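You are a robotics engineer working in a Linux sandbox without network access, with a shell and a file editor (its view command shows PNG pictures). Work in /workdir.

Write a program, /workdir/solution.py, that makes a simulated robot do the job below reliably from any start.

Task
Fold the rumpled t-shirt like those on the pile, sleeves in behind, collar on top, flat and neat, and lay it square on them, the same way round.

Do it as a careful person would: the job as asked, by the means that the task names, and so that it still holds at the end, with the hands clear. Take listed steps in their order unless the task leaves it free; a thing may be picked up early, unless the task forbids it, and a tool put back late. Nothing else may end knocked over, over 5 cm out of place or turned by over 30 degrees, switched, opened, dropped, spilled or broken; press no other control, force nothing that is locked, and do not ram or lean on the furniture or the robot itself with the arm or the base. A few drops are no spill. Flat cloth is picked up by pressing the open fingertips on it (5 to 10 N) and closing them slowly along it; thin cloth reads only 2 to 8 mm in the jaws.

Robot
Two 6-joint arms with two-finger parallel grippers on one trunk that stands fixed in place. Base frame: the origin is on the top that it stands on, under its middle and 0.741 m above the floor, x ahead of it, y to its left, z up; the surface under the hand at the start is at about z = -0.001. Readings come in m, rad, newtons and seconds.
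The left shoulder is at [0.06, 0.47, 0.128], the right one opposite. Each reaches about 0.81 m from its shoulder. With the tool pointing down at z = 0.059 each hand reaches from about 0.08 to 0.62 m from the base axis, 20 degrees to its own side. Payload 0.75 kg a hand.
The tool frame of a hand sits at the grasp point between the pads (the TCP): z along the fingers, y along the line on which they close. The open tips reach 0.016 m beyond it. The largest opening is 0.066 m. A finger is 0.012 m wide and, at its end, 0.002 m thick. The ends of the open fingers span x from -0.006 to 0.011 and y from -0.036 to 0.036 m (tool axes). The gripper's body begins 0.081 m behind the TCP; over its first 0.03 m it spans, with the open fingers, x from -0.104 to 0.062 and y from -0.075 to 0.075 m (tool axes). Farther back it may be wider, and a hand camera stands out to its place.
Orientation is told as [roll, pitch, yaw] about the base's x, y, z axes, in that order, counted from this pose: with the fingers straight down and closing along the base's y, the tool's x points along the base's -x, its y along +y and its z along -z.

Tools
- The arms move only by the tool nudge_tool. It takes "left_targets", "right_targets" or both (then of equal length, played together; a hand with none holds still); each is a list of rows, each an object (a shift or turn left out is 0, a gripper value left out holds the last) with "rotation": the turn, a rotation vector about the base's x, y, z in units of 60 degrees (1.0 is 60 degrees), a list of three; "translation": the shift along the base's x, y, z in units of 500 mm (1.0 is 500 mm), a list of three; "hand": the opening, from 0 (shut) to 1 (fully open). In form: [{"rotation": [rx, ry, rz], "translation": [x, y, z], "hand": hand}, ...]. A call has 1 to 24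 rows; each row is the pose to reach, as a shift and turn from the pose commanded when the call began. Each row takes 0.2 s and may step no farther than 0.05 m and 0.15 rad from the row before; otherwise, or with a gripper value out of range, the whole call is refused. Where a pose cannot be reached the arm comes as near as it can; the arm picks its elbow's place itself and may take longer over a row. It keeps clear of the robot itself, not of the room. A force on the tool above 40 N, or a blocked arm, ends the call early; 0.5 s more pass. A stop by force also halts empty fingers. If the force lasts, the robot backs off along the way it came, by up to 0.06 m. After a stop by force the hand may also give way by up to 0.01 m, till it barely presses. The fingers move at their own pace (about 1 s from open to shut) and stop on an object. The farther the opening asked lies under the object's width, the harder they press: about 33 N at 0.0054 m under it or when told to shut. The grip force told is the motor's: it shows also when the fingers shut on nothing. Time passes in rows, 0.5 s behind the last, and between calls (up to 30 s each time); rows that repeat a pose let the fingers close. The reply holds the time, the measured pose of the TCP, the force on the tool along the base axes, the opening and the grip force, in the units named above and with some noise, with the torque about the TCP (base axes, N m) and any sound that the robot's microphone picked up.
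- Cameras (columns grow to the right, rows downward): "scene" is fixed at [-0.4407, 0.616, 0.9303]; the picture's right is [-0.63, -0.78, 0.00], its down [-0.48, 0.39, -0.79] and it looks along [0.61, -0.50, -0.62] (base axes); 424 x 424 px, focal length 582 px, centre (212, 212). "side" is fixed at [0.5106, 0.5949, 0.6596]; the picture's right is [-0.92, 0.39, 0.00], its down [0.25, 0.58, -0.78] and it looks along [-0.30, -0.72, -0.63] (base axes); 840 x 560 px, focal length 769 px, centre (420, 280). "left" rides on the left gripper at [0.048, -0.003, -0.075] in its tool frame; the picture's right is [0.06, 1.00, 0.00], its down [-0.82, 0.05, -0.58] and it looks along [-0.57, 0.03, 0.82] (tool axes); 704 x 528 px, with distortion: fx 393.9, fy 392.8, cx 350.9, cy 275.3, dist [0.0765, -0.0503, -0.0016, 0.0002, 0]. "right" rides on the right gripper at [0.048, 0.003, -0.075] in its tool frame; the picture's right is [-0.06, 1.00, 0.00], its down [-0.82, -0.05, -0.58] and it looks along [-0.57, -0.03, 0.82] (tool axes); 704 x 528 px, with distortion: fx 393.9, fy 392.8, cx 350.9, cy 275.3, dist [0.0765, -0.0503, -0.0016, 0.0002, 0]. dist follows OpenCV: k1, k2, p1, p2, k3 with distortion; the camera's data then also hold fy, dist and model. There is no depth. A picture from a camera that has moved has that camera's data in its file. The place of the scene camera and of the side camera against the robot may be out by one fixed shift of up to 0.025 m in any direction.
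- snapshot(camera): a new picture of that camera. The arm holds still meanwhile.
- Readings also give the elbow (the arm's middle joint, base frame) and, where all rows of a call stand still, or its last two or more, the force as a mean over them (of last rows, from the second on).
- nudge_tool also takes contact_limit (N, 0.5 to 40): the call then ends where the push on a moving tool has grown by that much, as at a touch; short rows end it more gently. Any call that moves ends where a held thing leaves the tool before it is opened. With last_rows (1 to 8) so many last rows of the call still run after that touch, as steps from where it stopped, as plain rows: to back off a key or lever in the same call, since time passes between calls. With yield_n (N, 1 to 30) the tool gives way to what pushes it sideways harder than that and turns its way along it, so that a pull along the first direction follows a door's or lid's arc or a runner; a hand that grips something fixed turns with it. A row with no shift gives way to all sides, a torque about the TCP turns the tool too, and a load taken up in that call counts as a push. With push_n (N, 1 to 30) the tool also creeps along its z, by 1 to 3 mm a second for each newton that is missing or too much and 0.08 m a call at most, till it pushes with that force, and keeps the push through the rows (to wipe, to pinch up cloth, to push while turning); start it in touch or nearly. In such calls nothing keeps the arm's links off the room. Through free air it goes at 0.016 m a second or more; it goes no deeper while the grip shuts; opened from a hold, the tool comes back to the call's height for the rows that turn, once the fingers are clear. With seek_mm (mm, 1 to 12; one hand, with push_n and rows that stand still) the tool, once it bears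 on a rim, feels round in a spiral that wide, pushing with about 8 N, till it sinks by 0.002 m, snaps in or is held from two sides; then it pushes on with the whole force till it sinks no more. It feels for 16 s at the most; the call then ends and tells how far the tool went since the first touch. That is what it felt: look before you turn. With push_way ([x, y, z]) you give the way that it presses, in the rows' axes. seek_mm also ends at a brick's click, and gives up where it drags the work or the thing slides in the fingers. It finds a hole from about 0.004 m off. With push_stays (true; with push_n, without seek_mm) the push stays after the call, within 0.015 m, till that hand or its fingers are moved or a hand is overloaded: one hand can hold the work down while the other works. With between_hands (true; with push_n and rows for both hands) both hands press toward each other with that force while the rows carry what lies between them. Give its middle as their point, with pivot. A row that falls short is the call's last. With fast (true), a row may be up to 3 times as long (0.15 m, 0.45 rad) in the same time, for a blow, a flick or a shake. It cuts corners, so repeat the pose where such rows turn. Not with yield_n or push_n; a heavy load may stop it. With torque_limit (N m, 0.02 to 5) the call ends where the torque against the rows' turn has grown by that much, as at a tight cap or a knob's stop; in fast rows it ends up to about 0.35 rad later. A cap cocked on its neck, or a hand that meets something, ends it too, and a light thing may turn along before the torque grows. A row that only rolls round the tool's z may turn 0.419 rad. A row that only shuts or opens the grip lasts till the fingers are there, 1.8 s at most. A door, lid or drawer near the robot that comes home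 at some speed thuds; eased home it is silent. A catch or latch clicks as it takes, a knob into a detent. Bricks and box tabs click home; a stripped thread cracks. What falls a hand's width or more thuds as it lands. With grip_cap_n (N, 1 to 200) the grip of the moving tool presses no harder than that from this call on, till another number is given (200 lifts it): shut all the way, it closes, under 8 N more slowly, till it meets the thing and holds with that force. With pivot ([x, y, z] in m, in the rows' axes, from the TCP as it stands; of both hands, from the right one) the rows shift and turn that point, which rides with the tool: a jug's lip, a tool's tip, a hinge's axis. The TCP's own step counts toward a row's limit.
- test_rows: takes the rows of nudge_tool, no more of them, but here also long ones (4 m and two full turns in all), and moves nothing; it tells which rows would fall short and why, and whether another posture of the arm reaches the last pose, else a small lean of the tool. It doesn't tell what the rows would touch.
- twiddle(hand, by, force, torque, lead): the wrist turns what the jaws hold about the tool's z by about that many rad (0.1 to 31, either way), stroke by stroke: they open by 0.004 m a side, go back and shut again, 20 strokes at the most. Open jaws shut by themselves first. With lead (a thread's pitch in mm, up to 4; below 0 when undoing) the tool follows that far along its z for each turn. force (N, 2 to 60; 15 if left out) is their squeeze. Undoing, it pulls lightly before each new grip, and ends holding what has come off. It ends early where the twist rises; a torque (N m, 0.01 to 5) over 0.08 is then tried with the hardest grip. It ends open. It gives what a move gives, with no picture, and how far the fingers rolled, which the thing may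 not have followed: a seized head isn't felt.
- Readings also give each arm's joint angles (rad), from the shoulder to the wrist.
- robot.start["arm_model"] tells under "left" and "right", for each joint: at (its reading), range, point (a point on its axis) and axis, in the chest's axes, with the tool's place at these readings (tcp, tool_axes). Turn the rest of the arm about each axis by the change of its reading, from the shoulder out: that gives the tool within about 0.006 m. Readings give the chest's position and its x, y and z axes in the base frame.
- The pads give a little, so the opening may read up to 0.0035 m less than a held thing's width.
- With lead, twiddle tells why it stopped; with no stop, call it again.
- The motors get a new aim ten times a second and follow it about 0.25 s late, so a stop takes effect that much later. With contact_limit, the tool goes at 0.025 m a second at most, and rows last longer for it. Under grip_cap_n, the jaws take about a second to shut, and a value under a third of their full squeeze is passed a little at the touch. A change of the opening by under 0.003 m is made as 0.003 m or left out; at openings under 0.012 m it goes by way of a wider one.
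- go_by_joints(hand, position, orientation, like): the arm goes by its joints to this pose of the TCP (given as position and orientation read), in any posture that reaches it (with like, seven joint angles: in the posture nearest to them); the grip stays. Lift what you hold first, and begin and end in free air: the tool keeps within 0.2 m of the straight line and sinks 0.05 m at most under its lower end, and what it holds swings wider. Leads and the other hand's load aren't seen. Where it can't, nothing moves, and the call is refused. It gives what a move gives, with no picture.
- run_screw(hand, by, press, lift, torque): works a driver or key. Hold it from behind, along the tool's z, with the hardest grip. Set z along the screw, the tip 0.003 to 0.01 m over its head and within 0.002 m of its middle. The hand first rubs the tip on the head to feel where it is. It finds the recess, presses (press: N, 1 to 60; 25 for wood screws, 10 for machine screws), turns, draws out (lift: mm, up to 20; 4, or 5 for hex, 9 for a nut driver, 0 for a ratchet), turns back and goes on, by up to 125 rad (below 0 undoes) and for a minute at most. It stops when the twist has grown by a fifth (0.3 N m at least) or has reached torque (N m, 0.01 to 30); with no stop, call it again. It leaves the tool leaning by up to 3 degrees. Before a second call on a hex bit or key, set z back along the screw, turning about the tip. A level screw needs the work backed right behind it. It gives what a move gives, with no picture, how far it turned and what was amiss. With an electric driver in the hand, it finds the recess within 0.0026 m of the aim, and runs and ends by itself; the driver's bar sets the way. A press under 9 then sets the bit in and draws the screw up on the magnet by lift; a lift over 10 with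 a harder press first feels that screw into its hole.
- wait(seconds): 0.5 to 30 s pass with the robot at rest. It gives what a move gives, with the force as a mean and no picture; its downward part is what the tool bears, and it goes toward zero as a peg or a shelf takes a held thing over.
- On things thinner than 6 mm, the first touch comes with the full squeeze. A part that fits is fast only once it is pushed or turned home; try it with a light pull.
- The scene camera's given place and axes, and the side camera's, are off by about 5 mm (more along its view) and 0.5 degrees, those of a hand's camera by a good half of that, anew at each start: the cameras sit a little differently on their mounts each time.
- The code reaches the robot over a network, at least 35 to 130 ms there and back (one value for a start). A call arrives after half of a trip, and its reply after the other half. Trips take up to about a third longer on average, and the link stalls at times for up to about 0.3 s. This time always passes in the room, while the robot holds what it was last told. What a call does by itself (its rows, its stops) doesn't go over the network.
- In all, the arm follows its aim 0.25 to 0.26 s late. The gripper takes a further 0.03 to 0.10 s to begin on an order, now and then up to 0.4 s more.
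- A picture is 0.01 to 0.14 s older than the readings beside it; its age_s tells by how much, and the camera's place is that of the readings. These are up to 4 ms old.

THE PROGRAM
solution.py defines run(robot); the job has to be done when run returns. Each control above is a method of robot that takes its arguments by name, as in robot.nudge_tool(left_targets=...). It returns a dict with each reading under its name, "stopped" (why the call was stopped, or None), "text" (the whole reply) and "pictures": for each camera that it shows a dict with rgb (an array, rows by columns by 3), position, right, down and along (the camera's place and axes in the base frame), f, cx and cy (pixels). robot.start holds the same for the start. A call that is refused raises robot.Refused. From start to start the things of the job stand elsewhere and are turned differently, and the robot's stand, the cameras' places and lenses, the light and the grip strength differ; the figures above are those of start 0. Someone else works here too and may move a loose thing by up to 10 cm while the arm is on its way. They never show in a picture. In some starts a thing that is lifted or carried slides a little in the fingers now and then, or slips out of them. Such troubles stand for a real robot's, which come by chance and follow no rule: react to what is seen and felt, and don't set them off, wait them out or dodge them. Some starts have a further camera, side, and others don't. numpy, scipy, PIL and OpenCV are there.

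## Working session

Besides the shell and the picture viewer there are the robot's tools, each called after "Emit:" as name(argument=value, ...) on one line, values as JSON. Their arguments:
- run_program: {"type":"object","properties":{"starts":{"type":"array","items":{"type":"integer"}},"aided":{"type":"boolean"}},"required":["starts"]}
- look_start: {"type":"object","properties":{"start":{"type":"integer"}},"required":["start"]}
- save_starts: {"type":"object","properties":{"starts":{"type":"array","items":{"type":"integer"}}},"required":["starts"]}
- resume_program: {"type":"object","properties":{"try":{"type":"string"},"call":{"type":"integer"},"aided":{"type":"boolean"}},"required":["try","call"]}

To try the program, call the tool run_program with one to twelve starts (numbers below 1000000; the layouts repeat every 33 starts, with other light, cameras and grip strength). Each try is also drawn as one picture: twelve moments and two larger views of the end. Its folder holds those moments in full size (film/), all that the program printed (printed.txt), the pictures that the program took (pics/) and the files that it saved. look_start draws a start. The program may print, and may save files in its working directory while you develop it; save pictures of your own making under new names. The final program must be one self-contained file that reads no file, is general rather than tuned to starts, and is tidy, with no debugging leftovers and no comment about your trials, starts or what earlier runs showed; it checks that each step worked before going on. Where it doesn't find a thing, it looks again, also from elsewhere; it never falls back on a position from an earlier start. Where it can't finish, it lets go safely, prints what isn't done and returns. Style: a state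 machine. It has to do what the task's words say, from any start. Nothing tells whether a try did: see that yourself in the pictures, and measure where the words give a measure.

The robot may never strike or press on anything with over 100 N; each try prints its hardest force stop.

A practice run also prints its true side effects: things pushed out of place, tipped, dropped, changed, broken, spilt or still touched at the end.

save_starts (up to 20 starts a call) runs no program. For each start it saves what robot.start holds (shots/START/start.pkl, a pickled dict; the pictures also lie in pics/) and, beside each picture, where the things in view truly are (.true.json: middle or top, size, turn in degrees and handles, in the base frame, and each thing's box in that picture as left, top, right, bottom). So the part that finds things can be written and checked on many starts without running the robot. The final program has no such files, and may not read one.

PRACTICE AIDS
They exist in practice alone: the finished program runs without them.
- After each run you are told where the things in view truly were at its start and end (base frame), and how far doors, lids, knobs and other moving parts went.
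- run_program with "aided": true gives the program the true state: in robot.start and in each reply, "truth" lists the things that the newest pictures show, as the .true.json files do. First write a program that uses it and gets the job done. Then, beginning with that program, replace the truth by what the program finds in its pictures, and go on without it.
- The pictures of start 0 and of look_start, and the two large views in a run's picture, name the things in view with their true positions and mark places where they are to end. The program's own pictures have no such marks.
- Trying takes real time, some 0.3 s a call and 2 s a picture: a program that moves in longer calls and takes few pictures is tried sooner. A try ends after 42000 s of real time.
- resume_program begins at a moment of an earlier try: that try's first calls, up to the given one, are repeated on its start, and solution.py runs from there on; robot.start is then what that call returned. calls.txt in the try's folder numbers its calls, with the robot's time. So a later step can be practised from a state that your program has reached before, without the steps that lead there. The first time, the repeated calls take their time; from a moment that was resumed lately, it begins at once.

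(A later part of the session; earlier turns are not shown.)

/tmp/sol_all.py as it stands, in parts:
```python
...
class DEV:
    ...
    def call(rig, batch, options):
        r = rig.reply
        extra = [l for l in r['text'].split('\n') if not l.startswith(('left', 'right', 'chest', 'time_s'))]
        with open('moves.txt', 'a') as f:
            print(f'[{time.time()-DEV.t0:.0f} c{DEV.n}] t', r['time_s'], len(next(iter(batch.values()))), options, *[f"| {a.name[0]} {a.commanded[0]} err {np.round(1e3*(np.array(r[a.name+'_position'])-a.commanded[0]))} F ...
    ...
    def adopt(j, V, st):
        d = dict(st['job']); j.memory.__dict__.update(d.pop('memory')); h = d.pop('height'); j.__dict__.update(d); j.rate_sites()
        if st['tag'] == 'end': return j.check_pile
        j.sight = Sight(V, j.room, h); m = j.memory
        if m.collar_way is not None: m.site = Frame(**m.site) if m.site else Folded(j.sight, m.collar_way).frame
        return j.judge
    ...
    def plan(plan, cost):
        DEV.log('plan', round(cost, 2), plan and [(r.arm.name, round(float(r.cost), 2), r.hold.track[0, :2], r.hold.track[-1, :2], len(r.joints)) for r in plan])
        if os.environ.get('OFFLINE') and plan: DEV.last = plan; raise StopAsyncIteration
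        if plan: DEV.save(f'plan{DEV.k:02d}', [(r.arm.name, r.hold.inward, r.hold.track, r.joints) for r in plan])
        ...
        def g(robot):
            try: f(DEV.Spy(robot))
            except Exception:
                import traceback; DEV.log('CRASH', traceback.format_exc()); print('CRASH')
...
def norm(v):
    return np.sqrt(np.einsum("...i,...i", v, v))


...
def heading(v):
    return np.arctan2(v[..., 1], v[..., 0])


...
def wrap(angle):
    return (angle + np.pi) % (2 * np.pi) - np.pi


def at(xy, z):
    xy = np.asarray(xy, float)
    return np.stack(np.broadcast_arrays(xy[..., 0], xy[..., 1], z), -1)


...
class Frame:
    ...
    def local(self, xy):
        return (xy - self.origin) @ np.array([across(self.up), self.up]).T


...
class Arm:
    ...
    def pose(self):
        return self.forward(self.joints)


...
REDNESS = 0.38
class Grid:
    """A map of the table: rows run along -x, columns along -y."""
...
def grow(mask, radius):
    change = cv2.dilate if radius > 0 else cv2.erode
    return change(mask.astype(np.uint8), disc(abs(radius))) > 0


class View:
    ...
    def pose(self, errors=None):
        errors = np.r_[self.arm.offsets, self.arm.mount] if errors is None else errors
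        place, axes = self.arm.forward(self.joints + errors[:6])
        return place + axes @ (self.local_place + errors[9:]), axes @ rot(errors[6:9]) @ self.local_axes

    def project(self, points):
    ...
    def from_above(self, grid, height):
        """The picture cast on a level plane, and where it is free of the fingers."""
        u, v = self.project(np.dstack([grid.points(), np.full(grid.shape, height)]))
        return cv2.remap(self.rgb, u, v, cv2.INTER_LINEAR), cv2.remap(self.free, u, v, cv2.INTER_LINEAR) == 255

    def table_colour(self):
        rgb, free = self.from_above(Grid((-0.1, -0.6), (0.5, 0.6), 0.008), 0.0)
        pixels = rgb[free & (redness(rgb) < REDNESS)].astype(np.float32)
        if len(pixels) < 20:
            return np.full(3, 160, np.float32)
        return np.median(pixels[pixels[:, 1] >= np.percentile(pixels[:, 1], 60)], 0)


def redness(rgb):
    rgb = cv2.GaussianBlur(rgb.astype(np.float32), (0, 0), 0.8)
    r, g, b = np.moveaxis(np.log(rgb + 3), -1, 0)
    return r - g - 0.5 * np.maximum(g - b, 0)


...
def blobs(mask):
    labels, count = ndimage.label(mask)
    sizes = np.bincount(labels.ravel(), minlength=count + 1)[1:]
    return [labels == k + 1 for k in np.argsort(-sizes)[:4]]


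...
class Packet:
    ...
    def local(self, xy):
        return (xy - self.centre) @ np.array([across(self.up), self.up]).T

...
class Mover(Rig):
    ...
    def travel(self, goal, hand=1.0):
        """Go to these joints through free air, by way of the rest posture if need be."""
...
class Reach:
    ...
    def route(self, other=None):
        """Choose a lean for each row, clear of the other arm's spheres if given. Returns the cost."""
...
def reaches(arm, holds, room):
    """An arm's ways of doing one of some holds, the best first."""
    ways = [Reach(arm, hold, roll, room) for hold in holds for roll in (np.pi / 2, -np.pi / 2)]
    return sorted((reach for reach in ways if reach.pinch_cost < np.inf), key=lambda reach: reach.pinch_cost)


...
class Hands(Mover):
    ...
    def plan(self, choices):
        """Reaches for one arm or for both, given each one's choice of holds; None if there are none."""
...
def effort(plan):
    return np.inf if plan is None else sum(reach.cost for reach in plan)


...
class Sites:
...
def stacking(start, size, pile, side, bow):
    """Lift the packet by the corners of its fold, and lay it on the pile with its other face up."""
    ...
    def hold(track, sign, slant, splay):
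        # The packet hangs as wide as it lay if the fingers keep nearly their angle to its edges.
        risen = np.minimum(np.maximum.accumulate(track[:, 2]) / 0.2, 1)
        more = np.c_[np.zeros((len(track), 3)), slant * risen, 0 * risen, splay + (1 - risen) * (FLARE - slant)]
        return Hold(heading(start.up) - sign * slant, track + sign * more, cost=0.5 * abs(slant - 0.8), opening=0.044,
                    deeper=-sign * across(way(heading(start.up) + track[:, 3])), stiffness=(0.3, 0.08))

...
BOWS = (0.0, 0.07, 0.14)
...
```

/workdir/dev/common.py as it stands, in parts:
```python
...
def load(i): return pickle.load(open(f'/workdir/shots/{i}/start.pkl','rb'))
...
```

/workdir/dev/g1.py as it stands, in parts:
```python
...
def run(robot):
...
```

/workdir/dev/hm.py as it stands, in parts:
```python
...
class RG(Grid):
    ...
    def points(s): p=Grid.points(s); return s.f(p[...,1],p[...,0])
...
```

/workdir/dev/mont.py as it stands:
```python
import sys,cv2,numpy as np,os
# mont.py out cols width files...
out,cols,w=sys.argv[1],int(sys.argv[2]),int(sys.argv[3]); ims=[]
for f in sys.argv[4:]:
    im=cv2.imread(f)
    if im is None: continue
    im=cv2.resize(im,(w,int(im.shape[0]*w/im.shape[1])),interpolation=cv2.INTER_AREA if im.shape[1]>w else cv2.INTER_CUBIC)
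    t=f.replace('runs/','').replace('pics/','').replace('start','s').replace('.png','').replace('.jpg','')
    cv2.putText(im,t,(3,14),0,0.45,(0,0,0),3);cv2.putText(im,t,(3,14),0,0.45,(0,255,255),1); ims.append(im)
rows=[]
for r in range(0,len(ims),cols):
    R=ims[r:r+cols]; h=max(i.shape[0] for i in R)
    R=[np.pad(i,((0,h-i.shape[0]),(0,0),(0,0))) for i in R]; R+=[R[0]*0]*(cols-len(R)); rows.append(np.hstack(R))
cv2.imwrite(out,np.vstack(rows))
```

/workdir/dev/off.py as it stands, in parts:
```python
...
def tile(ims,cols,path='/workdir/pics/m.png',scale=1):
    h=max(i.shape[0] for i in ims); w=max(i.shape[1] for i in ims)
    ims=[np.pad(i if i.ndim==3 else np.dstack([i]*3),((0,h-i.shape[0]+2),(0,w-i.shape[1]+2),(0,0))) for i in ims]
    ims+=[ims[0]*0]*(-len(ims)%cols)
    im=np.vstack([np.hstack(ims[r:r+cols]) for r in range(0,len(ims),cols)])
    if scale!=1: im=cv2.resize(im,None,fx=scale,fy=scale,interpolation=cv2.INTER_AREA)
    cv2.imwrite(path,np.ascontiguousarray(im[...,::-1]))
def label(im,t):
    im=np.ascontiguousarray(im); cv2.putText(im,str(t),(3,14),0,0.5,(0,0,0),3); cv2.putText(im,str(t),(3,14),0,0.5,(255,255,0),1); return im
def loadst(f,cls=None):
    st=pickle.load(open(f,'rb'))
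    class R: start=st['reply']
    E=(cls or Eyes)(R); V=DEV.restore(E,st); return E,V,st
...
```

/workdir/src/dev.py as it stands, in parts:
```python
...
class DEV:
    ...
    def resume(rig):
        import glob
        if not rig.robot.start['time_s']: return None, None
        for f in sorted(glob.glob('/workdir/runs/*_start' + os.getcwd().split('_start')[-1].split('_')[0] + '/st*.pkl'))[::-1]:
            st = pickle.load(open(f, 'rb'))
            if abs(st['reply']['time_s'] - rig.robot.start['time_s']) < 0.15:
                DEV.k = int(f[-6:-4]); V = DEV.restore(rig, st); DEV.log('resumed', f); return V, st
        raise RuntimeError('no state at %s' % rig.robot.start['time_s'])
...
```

View /workdir/pics/m.png

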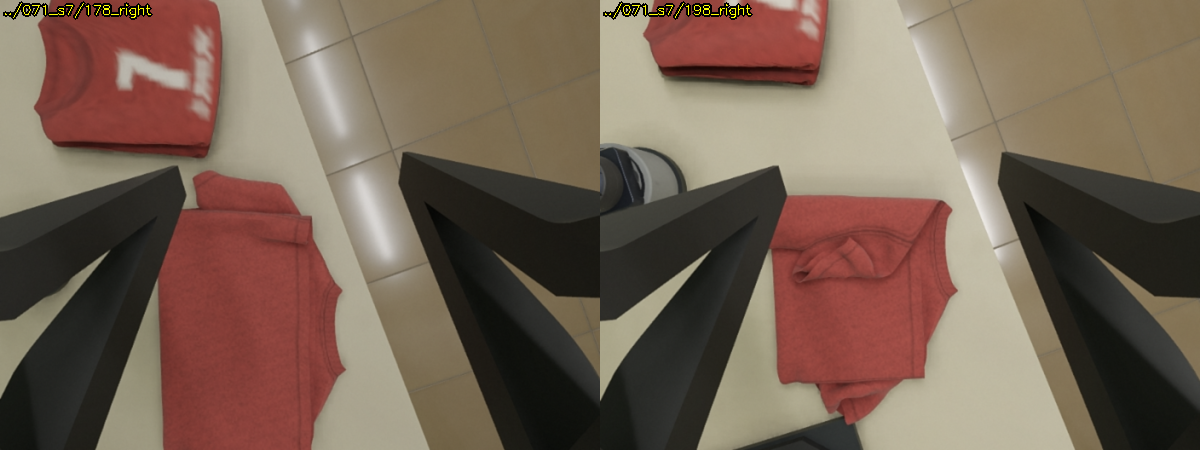

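```bash
cd /workdir/runs; grep -i short 071_start2/calls.txt | head -3 | cut -c1-400; sed -n '1,3p' 071_start2/calls.txt | cut -c1-200; grep -n -E " 31[45]\.[0-9]| 337\.4" 071_start7/calls.txt | cut -c1-120; for d in 058_start* 071_start*; do echo -n "$d: "; grep -E "err \[[^]]*[ \[-]([3-9][0-9]|[0-9]{3})\." $d/moves.txt | wc -l; done | tr '\n' ' '; ls 071_start7/pics | grep png | sed -n '50,66p' | tr '\n' ' '
```

```text
1 1.4 s nudge_tool
2 2.3 s go_by_joints
3 3.2 s go_by_joints
178:178 314.5 s nudge_tool
179:179 314.6 s snapshot
180:180 315.9 s nudge_tool
196:196 337.4 s nudge_tool
197:197 337.4 s snapshot
058_start10: 0 058_start12: 0 058_start15: 0 058_start19: 0 058_start2: 3 058_start25: 0 058_start26: 0 058_start29: 14 058_start31: 0 058_start5: 0 058_start6: 0 058_start8: 0 071_start0: 0 071_start1: 1 071_start10: 0 071_start13: 0 071_start2: 35 071_start20: 0 071_start26: 1 071_start29: 0 071_start3: 0 071_start4: 0 071_start5: 0 071_start7: 0 163_right.png 166_left.png 167_right.png 178_right.png 180_right.png 182_right.png 184_right.png 187_right.png 191_right.png 198_right.png 201_right.png 203_right.png 205_right.png 208_right.png 211_right.png 218_right.png 220_right.png 
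```

```bash
cd /workdir/runs; for d in 058_start2 058_start29 071_start1 071_start26; do grep -E "err \[[^]]*[ \[-]([3-9][0-9]|[0-9]{3})\." $d/moves.txt | head -3 | cut -c1-260; done; cd ../dev; python mont.py ../pics/m.png 2 500 ../runs/071_start7/pics/{218,220}_right.png $(ls ../runs/071_start7/pics/2[34]*.png | tail -n 4 | head -2)
```

```text
[284 c74] t 159.4 24 {} | r [ 0.269 -0.38   0.24 ] err [-340.  234.  -68.] F [-5.4, 9.0, 1.1] op 1.00 0.066 0.2
[464 c95] t 199.2 4 {} | r [0.073 0.19  0.117] err [  0.  33. -65.] F [0.4, 4.3, 1.7] op 0.30 0.0195 0.0 | l [0.308 0.658 0.116] err [ -8. -15. -86.] F [1.4, 0.1, 3.2] op 0.30 0.0202 0.0
[496 c96] t 203.5 18 {} | l [0.273 0.384 0.239] err [ -8. -12. -87.] F [5.0, -1.8, 1.4] op 1.00 0.0658 0.0 | r [ 0.269 -0.38   0.24 ] err [-10.  32. -80.] F [5.3, 4.1, 1.9] op 1.00 0.0657 0.1
[1437 c270] t 429.3 4 {} | r [ 0.177 -0.386  0.029] err [ 1.  1. 66.] F [0.2, 0.6, 2.9] op 0.76 0.05 0.1
[1437 c271] t 430.1 7 {'push_n': 9, 'push_way': [0, 0, -1]} | r [ 0.177 -0.386  0.029] err [ 0.  1. 66.] F [0.3, 0.8, 1.9] op 0.76 0.05 0.1
[1451 c288] t 450.9 4 {} | r [ 0.177 -0.386  0.029] err [ 2. -0. 66.] F [0.0, 0.9, 3.1] op 0.76 0.0496 0.0
[76 c50] t 89.5 16 {'push_n': 4} | l [0.284 0.002 0.036] err [  1.   4. -31.] F [1.0, -2.6, 6.5] op 0.00 0.0 25.6
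[2054 c288] t 548.1 24 {} | r [ 0.355 -0.423  0.286] err [-3.  2.  0.] F [-5.2, 2.4, -5.6] op 0.00 0.0058 18.8 | l [ 0.344 -0.242  0.295] err [  4.  -6. -36.] F [9.0, -7.9, -8.4] op 0.00 0.0047 27.1
```

```bash
cd /workdir/dev; cat > pc.py <<'E'
import sys,glob,subprocess
# pc.py cols width run_start:call ...  -> the snapshots of these calls
fs=[]
for a in sys.argv[3:]:
    d,c=a.split(':'); d='/workdir/runs/'+d.replace('_','_start')
    calls=[int(l.split()[0]) for l in open(d+'/calls.txt') if 'snapshot' in l]
    pics=sorted((p for p in glob.glob(d+'/pics/*.png')),key=lambda p:int(p.split('/')[-1].split('_')[0]))
    k=min(i for i,n in enumerate(calls) if n>=int(c)); fs.append(pics[k-len(calls)])
subprocess.run(['python','/workdir/dev/mont.py','/workdir/pics/m.png',*sys.argv[1:3],*fs])
E
grep -n "pinch" ../runs/071_start10/log.txt | head -3; python pc.py 3 450 071_7:176 071_7:179 071_7:197 071_10:65 071_10:68 071_10:88
```

```text
13:[303 c71] pinch 1 [0.0]
14:[303 c71] TROUBLE a pinch caught no cloth
24:[502 c89] pinch 0 [0.003]
```

View /workdir/pics/m.png

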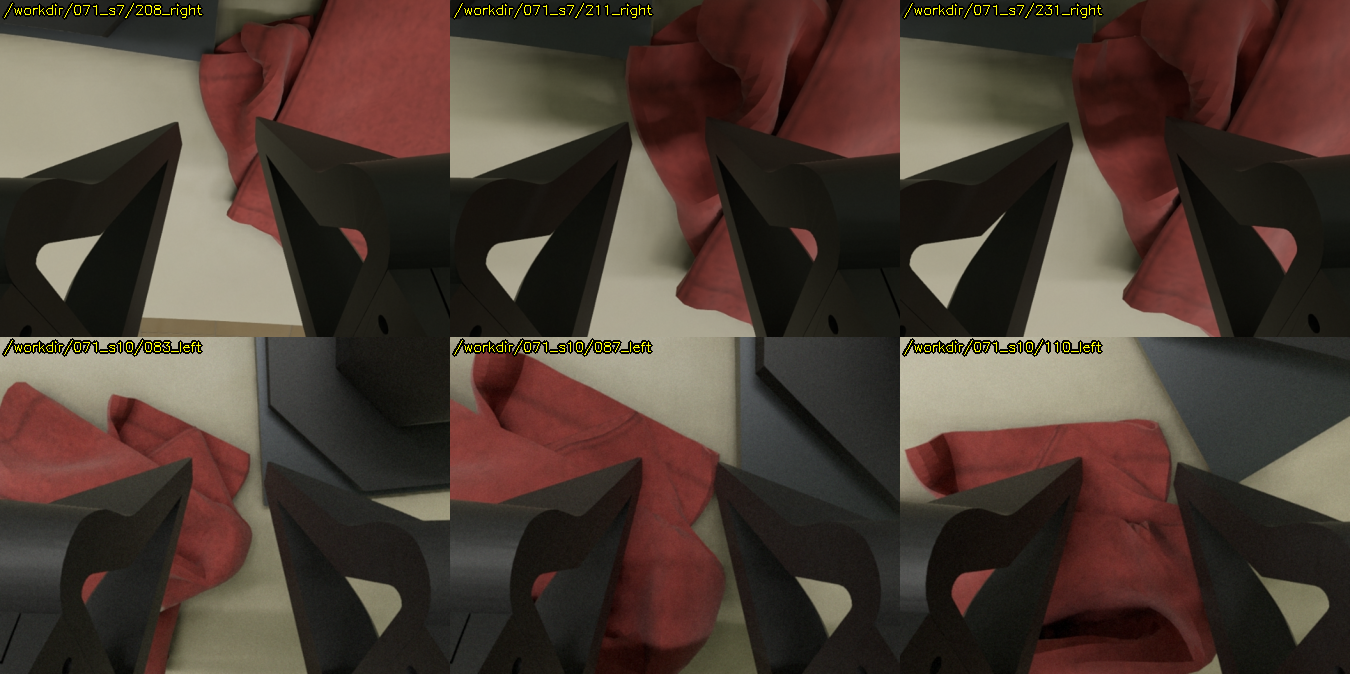

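```bash
cd /workdir/dev; grep -E "c(6[7-9]|7[01])\]" ../runs/071_start10/moves.txt | cut -c1-200; cat t9.py; python t9.py ../runs/071_start10/st{03,04,05,06,07,08,09,10,11,12,13,14}.pkl ../runs/071_start7/st{09,10,11,12,13,14}.pkl ../runs/071_start29/st{11,12,13,14}.pkl ../runs/071_start2/st{10,11}.pkl > /tmp/o.txt 2>&1; tail -3 /tmp/o.txt
```

```text
[175 c67] t 123.2 7 {'push_n': 5, 'push_way': [0, 0, -1]} | l [0.15  0.342 0.015] err [-0.  0. -2.] F [1.2, 0.6, 5.0] op 0.45 0.0301 0.2
[263 c69] t 128.9 1 {} | l [0.15  0.342 0.008] err [-1. -0.  3.] F [-1.1, -1.8, 5.3] op 0.00 0.0 4.0
[282 c70] t 129.9 1 {} | l [0.15  0.342 0.008] err [-1.  0.  3.] F [0.0, -1.7, 4.0] op 0.09 0.006 0.0
[303 c71] t 130.9 1 {} | l [0.15  0.342 0.008] err [-1.  0.  3.] F [0.0, -0.1, 5.3] op 0.00 0.0 24.5
from off import *
ims=[]
for f in sys.argv[1:]:
    E,V,st=loadst(f); S=Sight(V,E.room); M=Match(S)
    ims.append(label(draw_sight(S,E,st['truth'],M=M,n=260)[0],'%s %d l%d c%d s%.1f %s'%(f.split('start')[1].replace('/st',':')[:-4],M.score*1e4,M.lead*1e4,M.cover*100,M.spill*100,'U'*int(M.face_up))))
tile(ims,6)
```

View /workdir/pics/m.png

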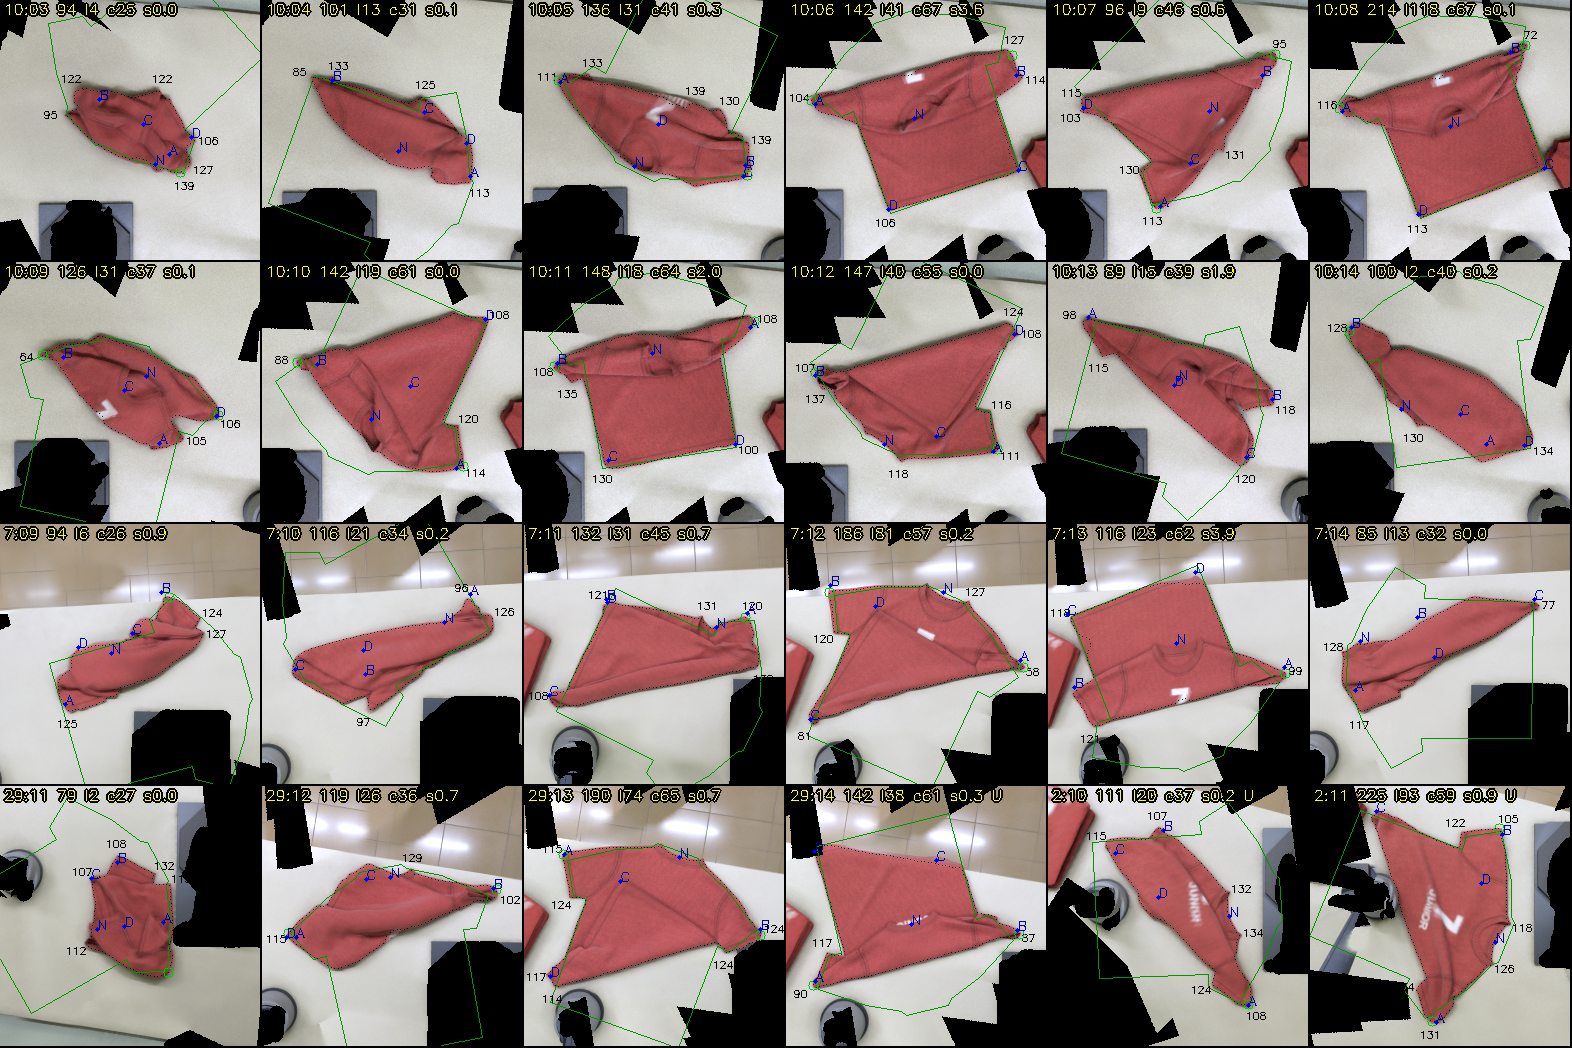

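```bash
cd /workdir/dev; cat ev.py; python ev.py 071 26 5 0 1 3 4 13 20; python - <<'E'
import pickle
print(pickle.load(open('/workdir/runs/071_start13/st09.pkl','rb'))['truth'])
E
cat hm.py; grep -A25 '"folded red' ../shots/0/pics/000_scene.true.json | tr -d ' \n' | cut -c1-500
```

```text
from off import *
# ev.py run starts : truth corners of the laid shirt in the frame of the true pile (mean of both shirts)
run=sys.argv[1]
for s in sys.argv[2:]:
    fs=sorted(glob.glob(f'/workdir/runs/{run}_start{s}/st*.pkl')) if s.isdigit() else sorted(glob.glob(f'/workdir/runs/{s}/st*.pkl'))
    st=pickle.load(open(fs[-1],'rb'))
    if st['tag']!='end' or not st['truth']: continue
    n=int(fs[-1].split('_start')[1].split('/')[0].split('_')[0])%33
    T={}
    for f in glob.glob(f'/workdir/shots/{n}/pics/*.true.json'):
        d=json.load(open(f)); d=d if isinstance(d,list) else d.get('things',d)
        for t in d:
            if t['name'].startswith('folded'): T[round(t['centre'][2],2)]=t
    P=st['room']['pile']; c,up=P['centre'],P['up']; tag='seen'
    if len(T)==2:
        lo,hi=[T[k] for k in sorted(T)]
        if run=='v': print(hi)
        ang=[v for k,v in hi.items() if 'turn' in k or 'yaw' in k][0]
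        u2=way(np.radians(ang+90)); F=Frame(np.array(hi['centre'][:2]),u2); tag='est-top %s %.0f low-top %s'%(np.round(F.local(c)*1e3),np.degrees(wrap(heading(up)-heading(u2))),np.round(F.local(np.array(lo['centre'][:2]))*1e3))
    else: F=Frame(c,up)
    t=st['truth']; C=F.local(np.array(t['corners'])[:,:2]); C=C[np.lexsort((C[:,0],C[:,1]>0))]
    print(s,'corners',np.round(C*1e3).astype(int).tolist(),'neck',np.round(F.local(np.array(t['neck'][:2]))*1e3),'mid',np.round(F.local(np.array(t['centre'][:2]))*1e3),'top',round((t['top_z']-st['room']['table'])*1e3),tag)
26 corners [[-103, -96], [93, -98], [-82, 103], [102, 70]] neck [-28.  93.] mid [ -5. -17.] top 93 est-top [-1. -5.] -1 low-top [6. 6.]
5 corners [[-83, -128], [96, -113], [-104, 68], [91, 74]] neck [-12.  98.] mid [ -3. -23.] top 80 est-top [ 2. -1.] -0 low-top [ 8. 12.]
0 corners [[-92, -106], [97, -114], [-112, 76], [81, 86]] neck [-13. 108.] mid [-10. -16.] top 85 est-top [-3. -1.] -2 low-top [ 1. 10.]
1 corners [[-81, -121], [103, -114], [-85, 72], [104, 73]] neck [20. 89.] mid [  9. -22.] top 85 est-top [-1. -2.] 0 low-top [8. 6.]
3 corners [[-88, -107], [90, -103], [-84, 109], [92, 90]] neck [ -3. 112.] mid [-4. -8.] top 82 est-top [-1.  5.] 1 low-top [8. 6.]
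4 corners [[-74, -102], [89, -92], [-80, 94], [101, 95]] neck [ 14. 102.] mid [ 8. -6.] top 81 seen
13 corners [[-97, -97], [86, -99], [-110, 88], [80, 107]] neck [-17. 103.] mid [-8. -8.] top 81 est-top [-2. -3.] -1 low-top [ 8. 12.]
20 corners [[-87, -111], [98, -109], [-106, 93], [81, 98]] neck [-16. 107.] mid [ -4. -11.] top 85 est-top [ 3. -3.] -2 low-top [8. 6.]
{'name': 'red t-shirt', 'centre': [0.14, 0.179, 0.052], 'corners': [[0.244, 0.101, 0.056], [0.214, 0.281, 0.066], [0.029, 0.265, 0.041], [0.04, 0.074, 0.04]], 'top_z': 0.078, 'own_corners': [[0.037, 0.119, 0.04], [0.042, 0.195, 0.04], [0.144, 0.199, 0.044], [0.153, 0.112, 0.04]], 'lies_open': 0.29, 'neck': [0.029, 0.171, 0.047]}
from off import *
# hm.py cols files : height maps by plane sweep, in the pile's frame (or packet's)
def sweep(V,g,zs,win=5):
    best=[];cols=[]
    for z in zs:
        ims=[];ws=[];cs=[]
        for v in V:
            rgb,free=v.from_above(g,z); a=np.log(rgb.astype('f4').sum(2)+20); a=cv2.GaussianBlur(a,(0,0),0.8)-cv2.GaussianBlur(a,(0,0),4)
            a/=np.sqrt(cv2.GaussianBlur(a*a,(0,0),4))+0.004; ims.append(a); ws.append(grow(free,-6).astype('f4')); cs.append(rgb/v.table_colour())
        ims=np.array(ims);ws=np.array(ws);n=ws.sum(0);s=(ims*ws).sum(0);q=(ims*ims*ws).sum(0)
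        best.append(cv2.GaussianBlur(s*s-q,(0,0),win)/(cv2.GaussianBlur(n*(n-1),(0,0),win)+0.5)); cols.append((np.array(cs)*ws[...,None]).sum(0)/(n[...,None]+1e-6))
    B=ndimage.gaussian_filter1d(np.array(best),1,axis=0); B=B+np.array([cv2.GaussianBlur(b,(0,0),12) for b in B])
    k=cv2.medianBlur(B.argmax(0).astype('u1'),9); return zs[k],np.take_along_axis(np.array(cols),k[None,...,None].astype(int),0)[0]
class RG(Grid):
    def __init__(s,c,up,half,step): Grid.__init__(s,(-half,-half*0.85),(half,half*0.85),step); s.f=Frame(c,up)
    def points(s): p=Grid.points(s); return s.f(p[...,1],p[...,0])
    def px(s,p): u,v=s.f.local(np.array(p[:2])); return px(s,(v,u))
if __name__=='__main__':
  A=[];B=[]
  for f in sys.argv[2:]:
    E,V,st=loadst(f); P=E.room.pile; g=RG(P.centre,P.up,0.15,0.001); z0=0.03
    if st['tag']!='end':
        F=Folded(Sight(V,E.room,0.012),st['job']['memory']['collar_way']); g=RG(F.frame(0,0.11),F.frame.up,0.15,0.001); z0=0
    H,C=sweep(V,g,E.room.table+np.arange(0,z0+0.07,0.002))
    im=np.clip(C*220,0,255).astype('u1').copy(); h=cv2.applyColorMap(np.clip((H-E.room.table-z0)/0.07*255,0,255).astype('u1'),cv2.COLORMAP_TURBO)[...,::-1].copy()
    for i in (im,h):
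        cv2.rectangle(i,px(g,(0.1145,0.0945)),px(g,(-0.1145,-0.0945)),(0,0,0))
    if st['truth']: cv2.polylines(im,[np.array([g.px(p) for p in st['truth']['corners']])],True,(0,0,255))
    A.append(label(im,f.split('runs/')[-1].replace('_start',' s')[:-4]+' %d'%(st['truth']['top_z']*1e3-E.room.table*1e3 if st['truth'] else 0)));B.append(h)
  tile(A+B,int(sys.argv[1]))
{"time_s":0.0,"things":[{"name":"redt-shirt","centre":[0.285,0.187,0.021],"corners":[[0.178,0.154,0.014],[0.302,0.094,0.016],[0.386,0.234,0.01],[0.213,0.294,0.005]],"top_z":0.064,"own_corners":[[0.239,0.157,0.002],[0.288,0.194,0.001],[0.327,0.131,0.0],[0.225,0.295,0.001]],"lies_open":0.21,"neck":[0.325,0.229,0.001],"box":[111,272,204,365]},{"name":"foldedredt-shirt","centre":[0.16,-0.212,0.03],"size":[0.189,0.229,0.021],"yaw":-112.0,"tilt":0,"foot_top_z":[0.02,0.041],"box":[278,227,382,298]},{"n
```

```bash
cd /workdir/dev; cat > hull.py <<'E'
from hm import *
# hull.py marks : visual hull extents of the stack at two heights, in the pile's frame
for f in sys.argv[1:]:
    E,V,st=loadst(f); P=E.room.pile; g=RG(P.centre,P.up,0.16,0.001); L=Grid.points(g); out=[]
    for dz in ((0.012,0.02,0.028) if st['tag']=='end' else (-0.03,-0.01)):
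        ok=np.ones(g.shape,bool)
        for v in V:
            rgb,free=v.from_above(g,P.top+dz); red=ndimage.binary_fill_holes(grow(grow((redness(rgb/v.table_colour()*160)>REDNESS)|~free,8),-8)); ok&=red
        ok=blobs(grow(grow(ok,-3),3))[0]; vv,uu=L[ok].T
        out.append('%d: u %d %d =%d v %d %d'%(dz*1e3,uu.min()*1e3,uu.max()*1e3,np.ptp(uu)*1e3,vv.min()*1e3,vv.max()*1e3))
        if dz in(0.02,-0.01): W=[int(1e3*np.ptp(uu[abs(vv-k)<0.003])) for k in (-0.08,-0.04,0,0.04,0.07)]
    print(f.split('runs/')[-1],*out,W,sep=' | ')
E
python hull.py $(for s in 26 5 0 1 3 4 13 20; do ls ../runs/071_start$s/st*.pkl | tail -1; done) ../runs/071_start{26,5,3}/st01.pkl
```

```text
071_start26/st11.pkl | 12: u -113 114 =228 v -119 100 | 20: u -112 112 =225 v -117 95 | 28: u -110 111 =222 v -115 90 | [205, 209, 215, 212, 193]
071_start5/st10.pkl | 12: u -107 100 =208 v -126 104 | 20: u -106 99 =206 v -125 100 | 28: u -104 97 =201 v -122 95 | [198, 202, 199, 201, 186]
071_start0/st12.pkl | 12: u -119 99 =218 v -119 113 | 20: u -117 98 =215 v -115 109 | 28: u -114 94 =209 v -110 104 | [199, 203, 204, 203, 191]
071_start1/st11.pkl | 12: u -98 109 =207 v -123 102 | 20: u -97 108 =205 v -119 100 | 28: u -96 106 =202 v -116 95 | [204, 200, 198, 197, 184]
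071_start3/st11.pkl | 12: u -100 101 =201 v -112 119 | 20: u -99 99 =198 v -110 114 | 28: u -96 97 =193 v -108 109 | [196, 189, 192, 189, 182]
071_start4/st09.pkl | 12: u -93 113 =206 v -104 112 | 20: u -92 109 =201 v -103 107 | 28: u -91 107 =198 v -102 102 | [178, 189, 198, 201, 193]
071_start13/st09.pkl | 12: u -112 106 =219 v -107 111 | 20: u -110 105 =216 v -105 109 | 28: u -108 103 =212 v -103 105 | [198, 207, 213, 209, 200]
071_start20/st09.pkl | 12: u -105 110 =216 v -114 116 | 20: u -104 108 =213 v -113 110 | 28: u -103 107 =211 v -110 105 | [209, 202, 201, 197, 194]
071_start26/st01.pkl | -30: u -135 136 =271 v -100 160 | -10: u -135 136 =271 v -105 160 | [186, 186, 188, 187, 229]
071_start5/st01.pkl | -30: u -135 92 =227 v -132 160 | -10: u -135 101 =236 v -154 160 | [236, 232, 232, 232, 232]
071_start3/st01.pkl | -30: u -135 136 =271 v -159 160 | -10: u -135 136 =271 v -159 160 | [271, 241, 233, 233, 233]
```

```bash
cd /workdir/dev
cat > t31.py <<'E'
from off import *
DEV.quiet=True
for f in sys.argv[1:]:
    J,V,st=loadst(f,Job); s=DEV.adopt(J,V,st); J.measure_pile=lambda:True
    try:
        while s: s=s()
    except StopAsyncIteration: pass
    P=J.room.pile; print(f[8:],'pile',P.centre,round(np.degrees(heading(P.up))))
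    for r in sorted(DEV.last,key=lambda r:r.arm.name):
        t=r.hold.track; n=len(t); k=[1,6,12]+list(range(n-16,n,3)); 
        print(' ',r.arm.name[0],'cost %.1f'%r.cost,'slant %.1f splay %.2f'%(wrap(r.hold.inward-heading(J.fold.frame.up)),t[-1,5]),'top',np.round(P.local(t[n-16,:2])*1e3),'splay',np.round(r.leans[k,0]*10).astype(int),'tilt',np.round(r.leans[k,1]*10).astype(int))
E
python t31.py $(for s in 26 5 0 1 3 4 13 20; do ls ../runs/071_start$s/st*.pkl | tail -2 | head -1; done)
```

```text
071_start26/st10.pkl pile [ 0.254 -0.312] -28
  l cost 7.1 slant 0.8 splay -1.25 top [78. 48.] splay [ 0  0  0 -3 -3 -1  4  1  0] tilt [  0   0   0 -12 -12 -12 -10  -5   0]
  r cost 1.2 slant -0.8 splay 0.55 top [-51. 135.] splay [ 0  0  0  0  0  0  0 -1 -7] tilt [0 0 0 0 0 0 0 1 1]
071_start5/st09.pkl pile [ 0.168 -0.194] 3
  l cost 0.6 slant 0.8 splay -0.90 top [ 76. 153.] splay [0 0 0 0 0 0 0 1 3] tilt [0 0 0 0 0 0 0 2 3]
  r cost 0.8 slant -0.8 splay 0.55 top [-76. 153.] splay [ 2  0  2  0  0  0  0  0 -4] tilt [0 1 3 0 0 0 0 1 1]
071_start0/st11.pkl pile [ 0.157 -0.214] -23
  l cost 1.2 slant 0.8 splay -0.90 top [ 77. 155.] splay [ 0  0  0 -1 -1 -1  0  0  1] tilt [ 0  0  0 -9 -9 -5 -1  0  2]
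  r cost 0.4 slant -0.8 splay 0.55 top [-77. 155.] splay [0 0 1 0 0 0 0 0 0] tilt [ 0  0  2  0  0  0  0 -1 -1]
071_start1/st10.pkl pile [ 0.297 -0.236] -18
  l cost 5.4 slant 0.8 splay -1.25 top [ 82. 150.] splay [ 0  0  0  3  3  2 -1  0  0] tilt [  0   0   0 -16 -16 -14  -9  -3   0]
  r cost 0.3 slant -0.8 splay 0.55 top [-82. 150.] splay [ 0  0  1  0  0  0  0  0 -1] tilt [0 0 0 0 0 0 0 1 2]
071_start3/st10.pkl pile [0.316 0.274] 152
  l cost 0.2 slant -0.8 splay 0.90 top [-73. 152.] splay [ 0  0  0 -1 -1  0  0  0  0] tilt [0 0 1 2 1 0 0 0 0]
  r cost 1.6 slant 1.1 splay -0.90 top [ 73. 152.] splay [ 0  0  0 -4 -4 -3 -1  0  0] tilt [ 0  0  0 -7 -6 -4 -2  0  0]
071_start4/st08.pkl pile [0.077 0.208] -165
  l cost 1.8 slant -0.4 splay 0.55 top [-67. 148.] splay [ 4  2  1  0  0 -1 -1 -2 -2] tilt [ 0  0  1  0  0 -1 -2 -3 -4]
  r cost 2.2 slant 0.8 splay -0.55 top [ 67. 148.] splay [-2  0  0  1  1  1  0  0  0] tilt [  0   0   0 -12 -11  -8  -4  -1   0]
071_start13/st08.pkl pile [0.136 0.17 ] -170
  r cost 0.6 slant 3.0 splay 0.00 top [375. -38.] splay [0 0 2 3 0 0 0 0 0] tilt [0 0 3 2 0 0 0 0 0]
071_start20/st08.pkl pile [0.229 0.208] 140
  l cost 0.2 slant -0.8 splay 0.90 top [-84. 154.] splay [ 0  0  0 -1 -1  0  0  0  0] tilt [0 0 0 2 2 0 0 0 0]
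  r cost 1.3 slant 0.8 splay -0.55 top [ 84. 154.] splay [0 0 0 0 0 0 0 0 0] tilt [  0   0   0 -10 -10  -7  -2   0   0]
```

```bash
cd /workdir/dev; python - <<'E'
from off import *
ims=[]
for s in (26,5,4,13,0,3):
    f=sorted(glob.glob(f'/workdir/runs/071_start{s}/st*.pkl'))[-1]; E,V,st=loadst(f); P=E.room.pile
    v=max(V,key=lambda v:norm(v.pose()[0][:2]-P.centre)); u,w=v.project(at(P.centre,P.top+0.03)); u,w=int(u),int(w)
    im=np.pad(v.rgb,((200,200),(200,200),(0,0)))[w+30:w+370,u+30:u+370]; ims.append(label(im,s))
tile(ims,3)
E
```

```text
(no output)
```

View /workdir/pics/m.png

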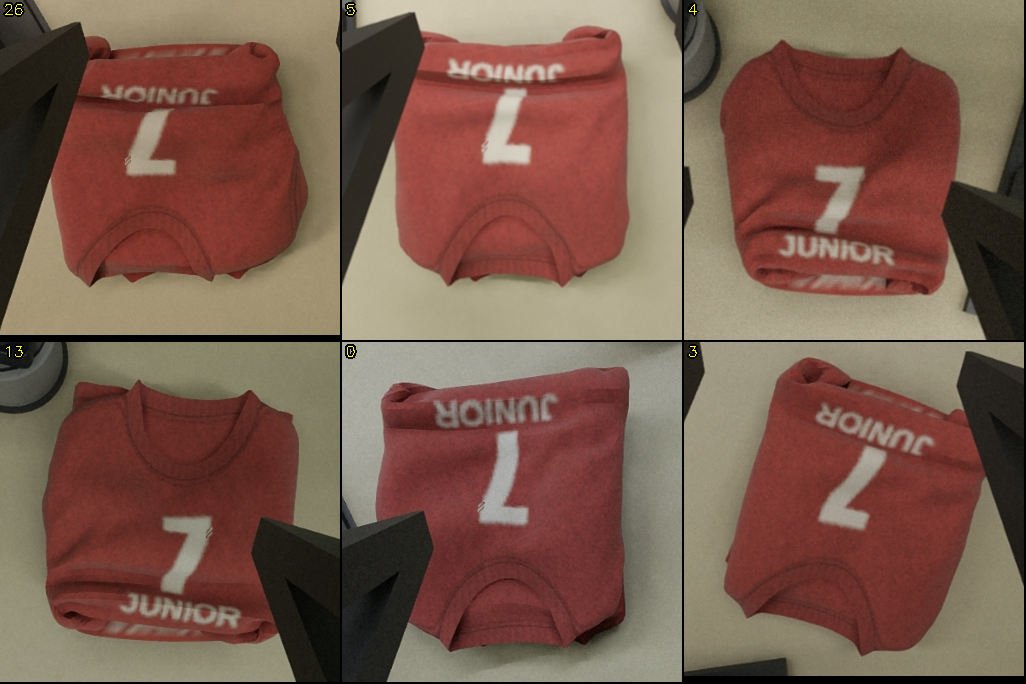

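```bash
cd /workdir/dev; cat t23.py; cat > t32.py <<'E'
from off import *
J,V,st=loadst(sys.argv[1],Job); s=DEV.adopt(J,V,st); s=s(); print(s.__name__); print(s().__name__)
size=(J.fold.width,J.fold.length)
for bow in BOWS:
    H=stacking(J.fold.frame,size,J.room.pile,J.side,bow)
    print(bow,effort(J.plan(dict(zip(J.arms,H)))))
    for arm,hs in zip(J.arms,H):
        w=reaches(arm,hs,J.room); c=[r.route() for r in w]; r=w[int(np.argmin(c))]
        print('  ',arm.name,np.round(sorted(c)[:4],1),np.round(r.choices[2].min(1),1)[-26:])
E
python t32.py ../runs/071_start13/st08.pkl
```

```text
from off import *
# offline planning costs in all layouts
L=layouts(); E,V,st=loadst('../runs/058_start2/st01.pkl',Job)
for s in map(int,sys.argv[1:] or sorted(L)):
    E.room=L[s][0]
    if E.room.pile is None: continue
    t=time.time(); E.rate_sites(); S=E.sites; sp=S.for_spread(E.side)[0]; fo=E.folding_sites(S)[0]; site=fo[0]
    costs=[min(effort(E.plan(dict(zip(E.arms,stacking(Frame(site(d,0),site.up),(0.165,0.22),E.room.pile,E.side,b))))) for b in BOWS[:2]) for d in (-0.035,0.035)]
    print(s,'T',sp[0].origin,np.degrees(heading(sp[0].up)).round(),round(sp[1],1),'fold',site.origin,np.degrees(heading(site.up)).round(),round(fo[1],1),'stack',np.round(costs,1),round(time.time()-t),flush=True)
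judge_sides
sides [0.165 0.215] [0.085 0.087 0.087 0.084 0.082] [0.085 0.088 0.094 0.091 0.084]
stack
0.0 inf
   left [0.7 0.7 0.7 0.9] [0. 0. 0. 0. 0. 0. 0. 0. 0. 0. 0. 0. 0. 0. 0. 0. 0. 0. 0. 0. 0. 0. 0. 0. 0. 0.]
   right [inf inf inf inf] [ 0.  0.  0.  0.  0. inf inf  0.  0.  0.  0.  0.  0.  0.  0.  0.  0.  0.  0.  0.  0.  0.  0.  0.  0.  0.]
0.07 inf
   left [0.7 0.7 0.7 0.9] [0. 0. 0. 0. 0. 0. 0. 0. 0. 0. 0. 0. 0. 0. 0. 0. 0. 0. 0. 0. 0. 0. 0. 0. 0. 0.]
   right [inf inf inf inf] [ 0.  0.  0.  0.  0. inf inf  0.  0.  0.  0.  0.  0.  0.  0.  0.  0.  0.  0.  0.  0.  0.  0.  0.  0.  0.]
0.14 inf
   left [0.7 0.7 0.7 0.9] [0. 0. 0. 0. 0. 0. 0. 0. 0. 0. 0. 0. 0. 0. 0. 0. 0. 0. 0. 0. 0. 0. 0. 0. 0. 0.]
   right [inf inf inf inf] [ 0.  0.  0.  0.  0.  0. inf  0.  0.  0.  0.  0.  0.  0.  0.  0.  0.  0.  0.  0.  0.  0.  0.  0.  0.  0.]
```

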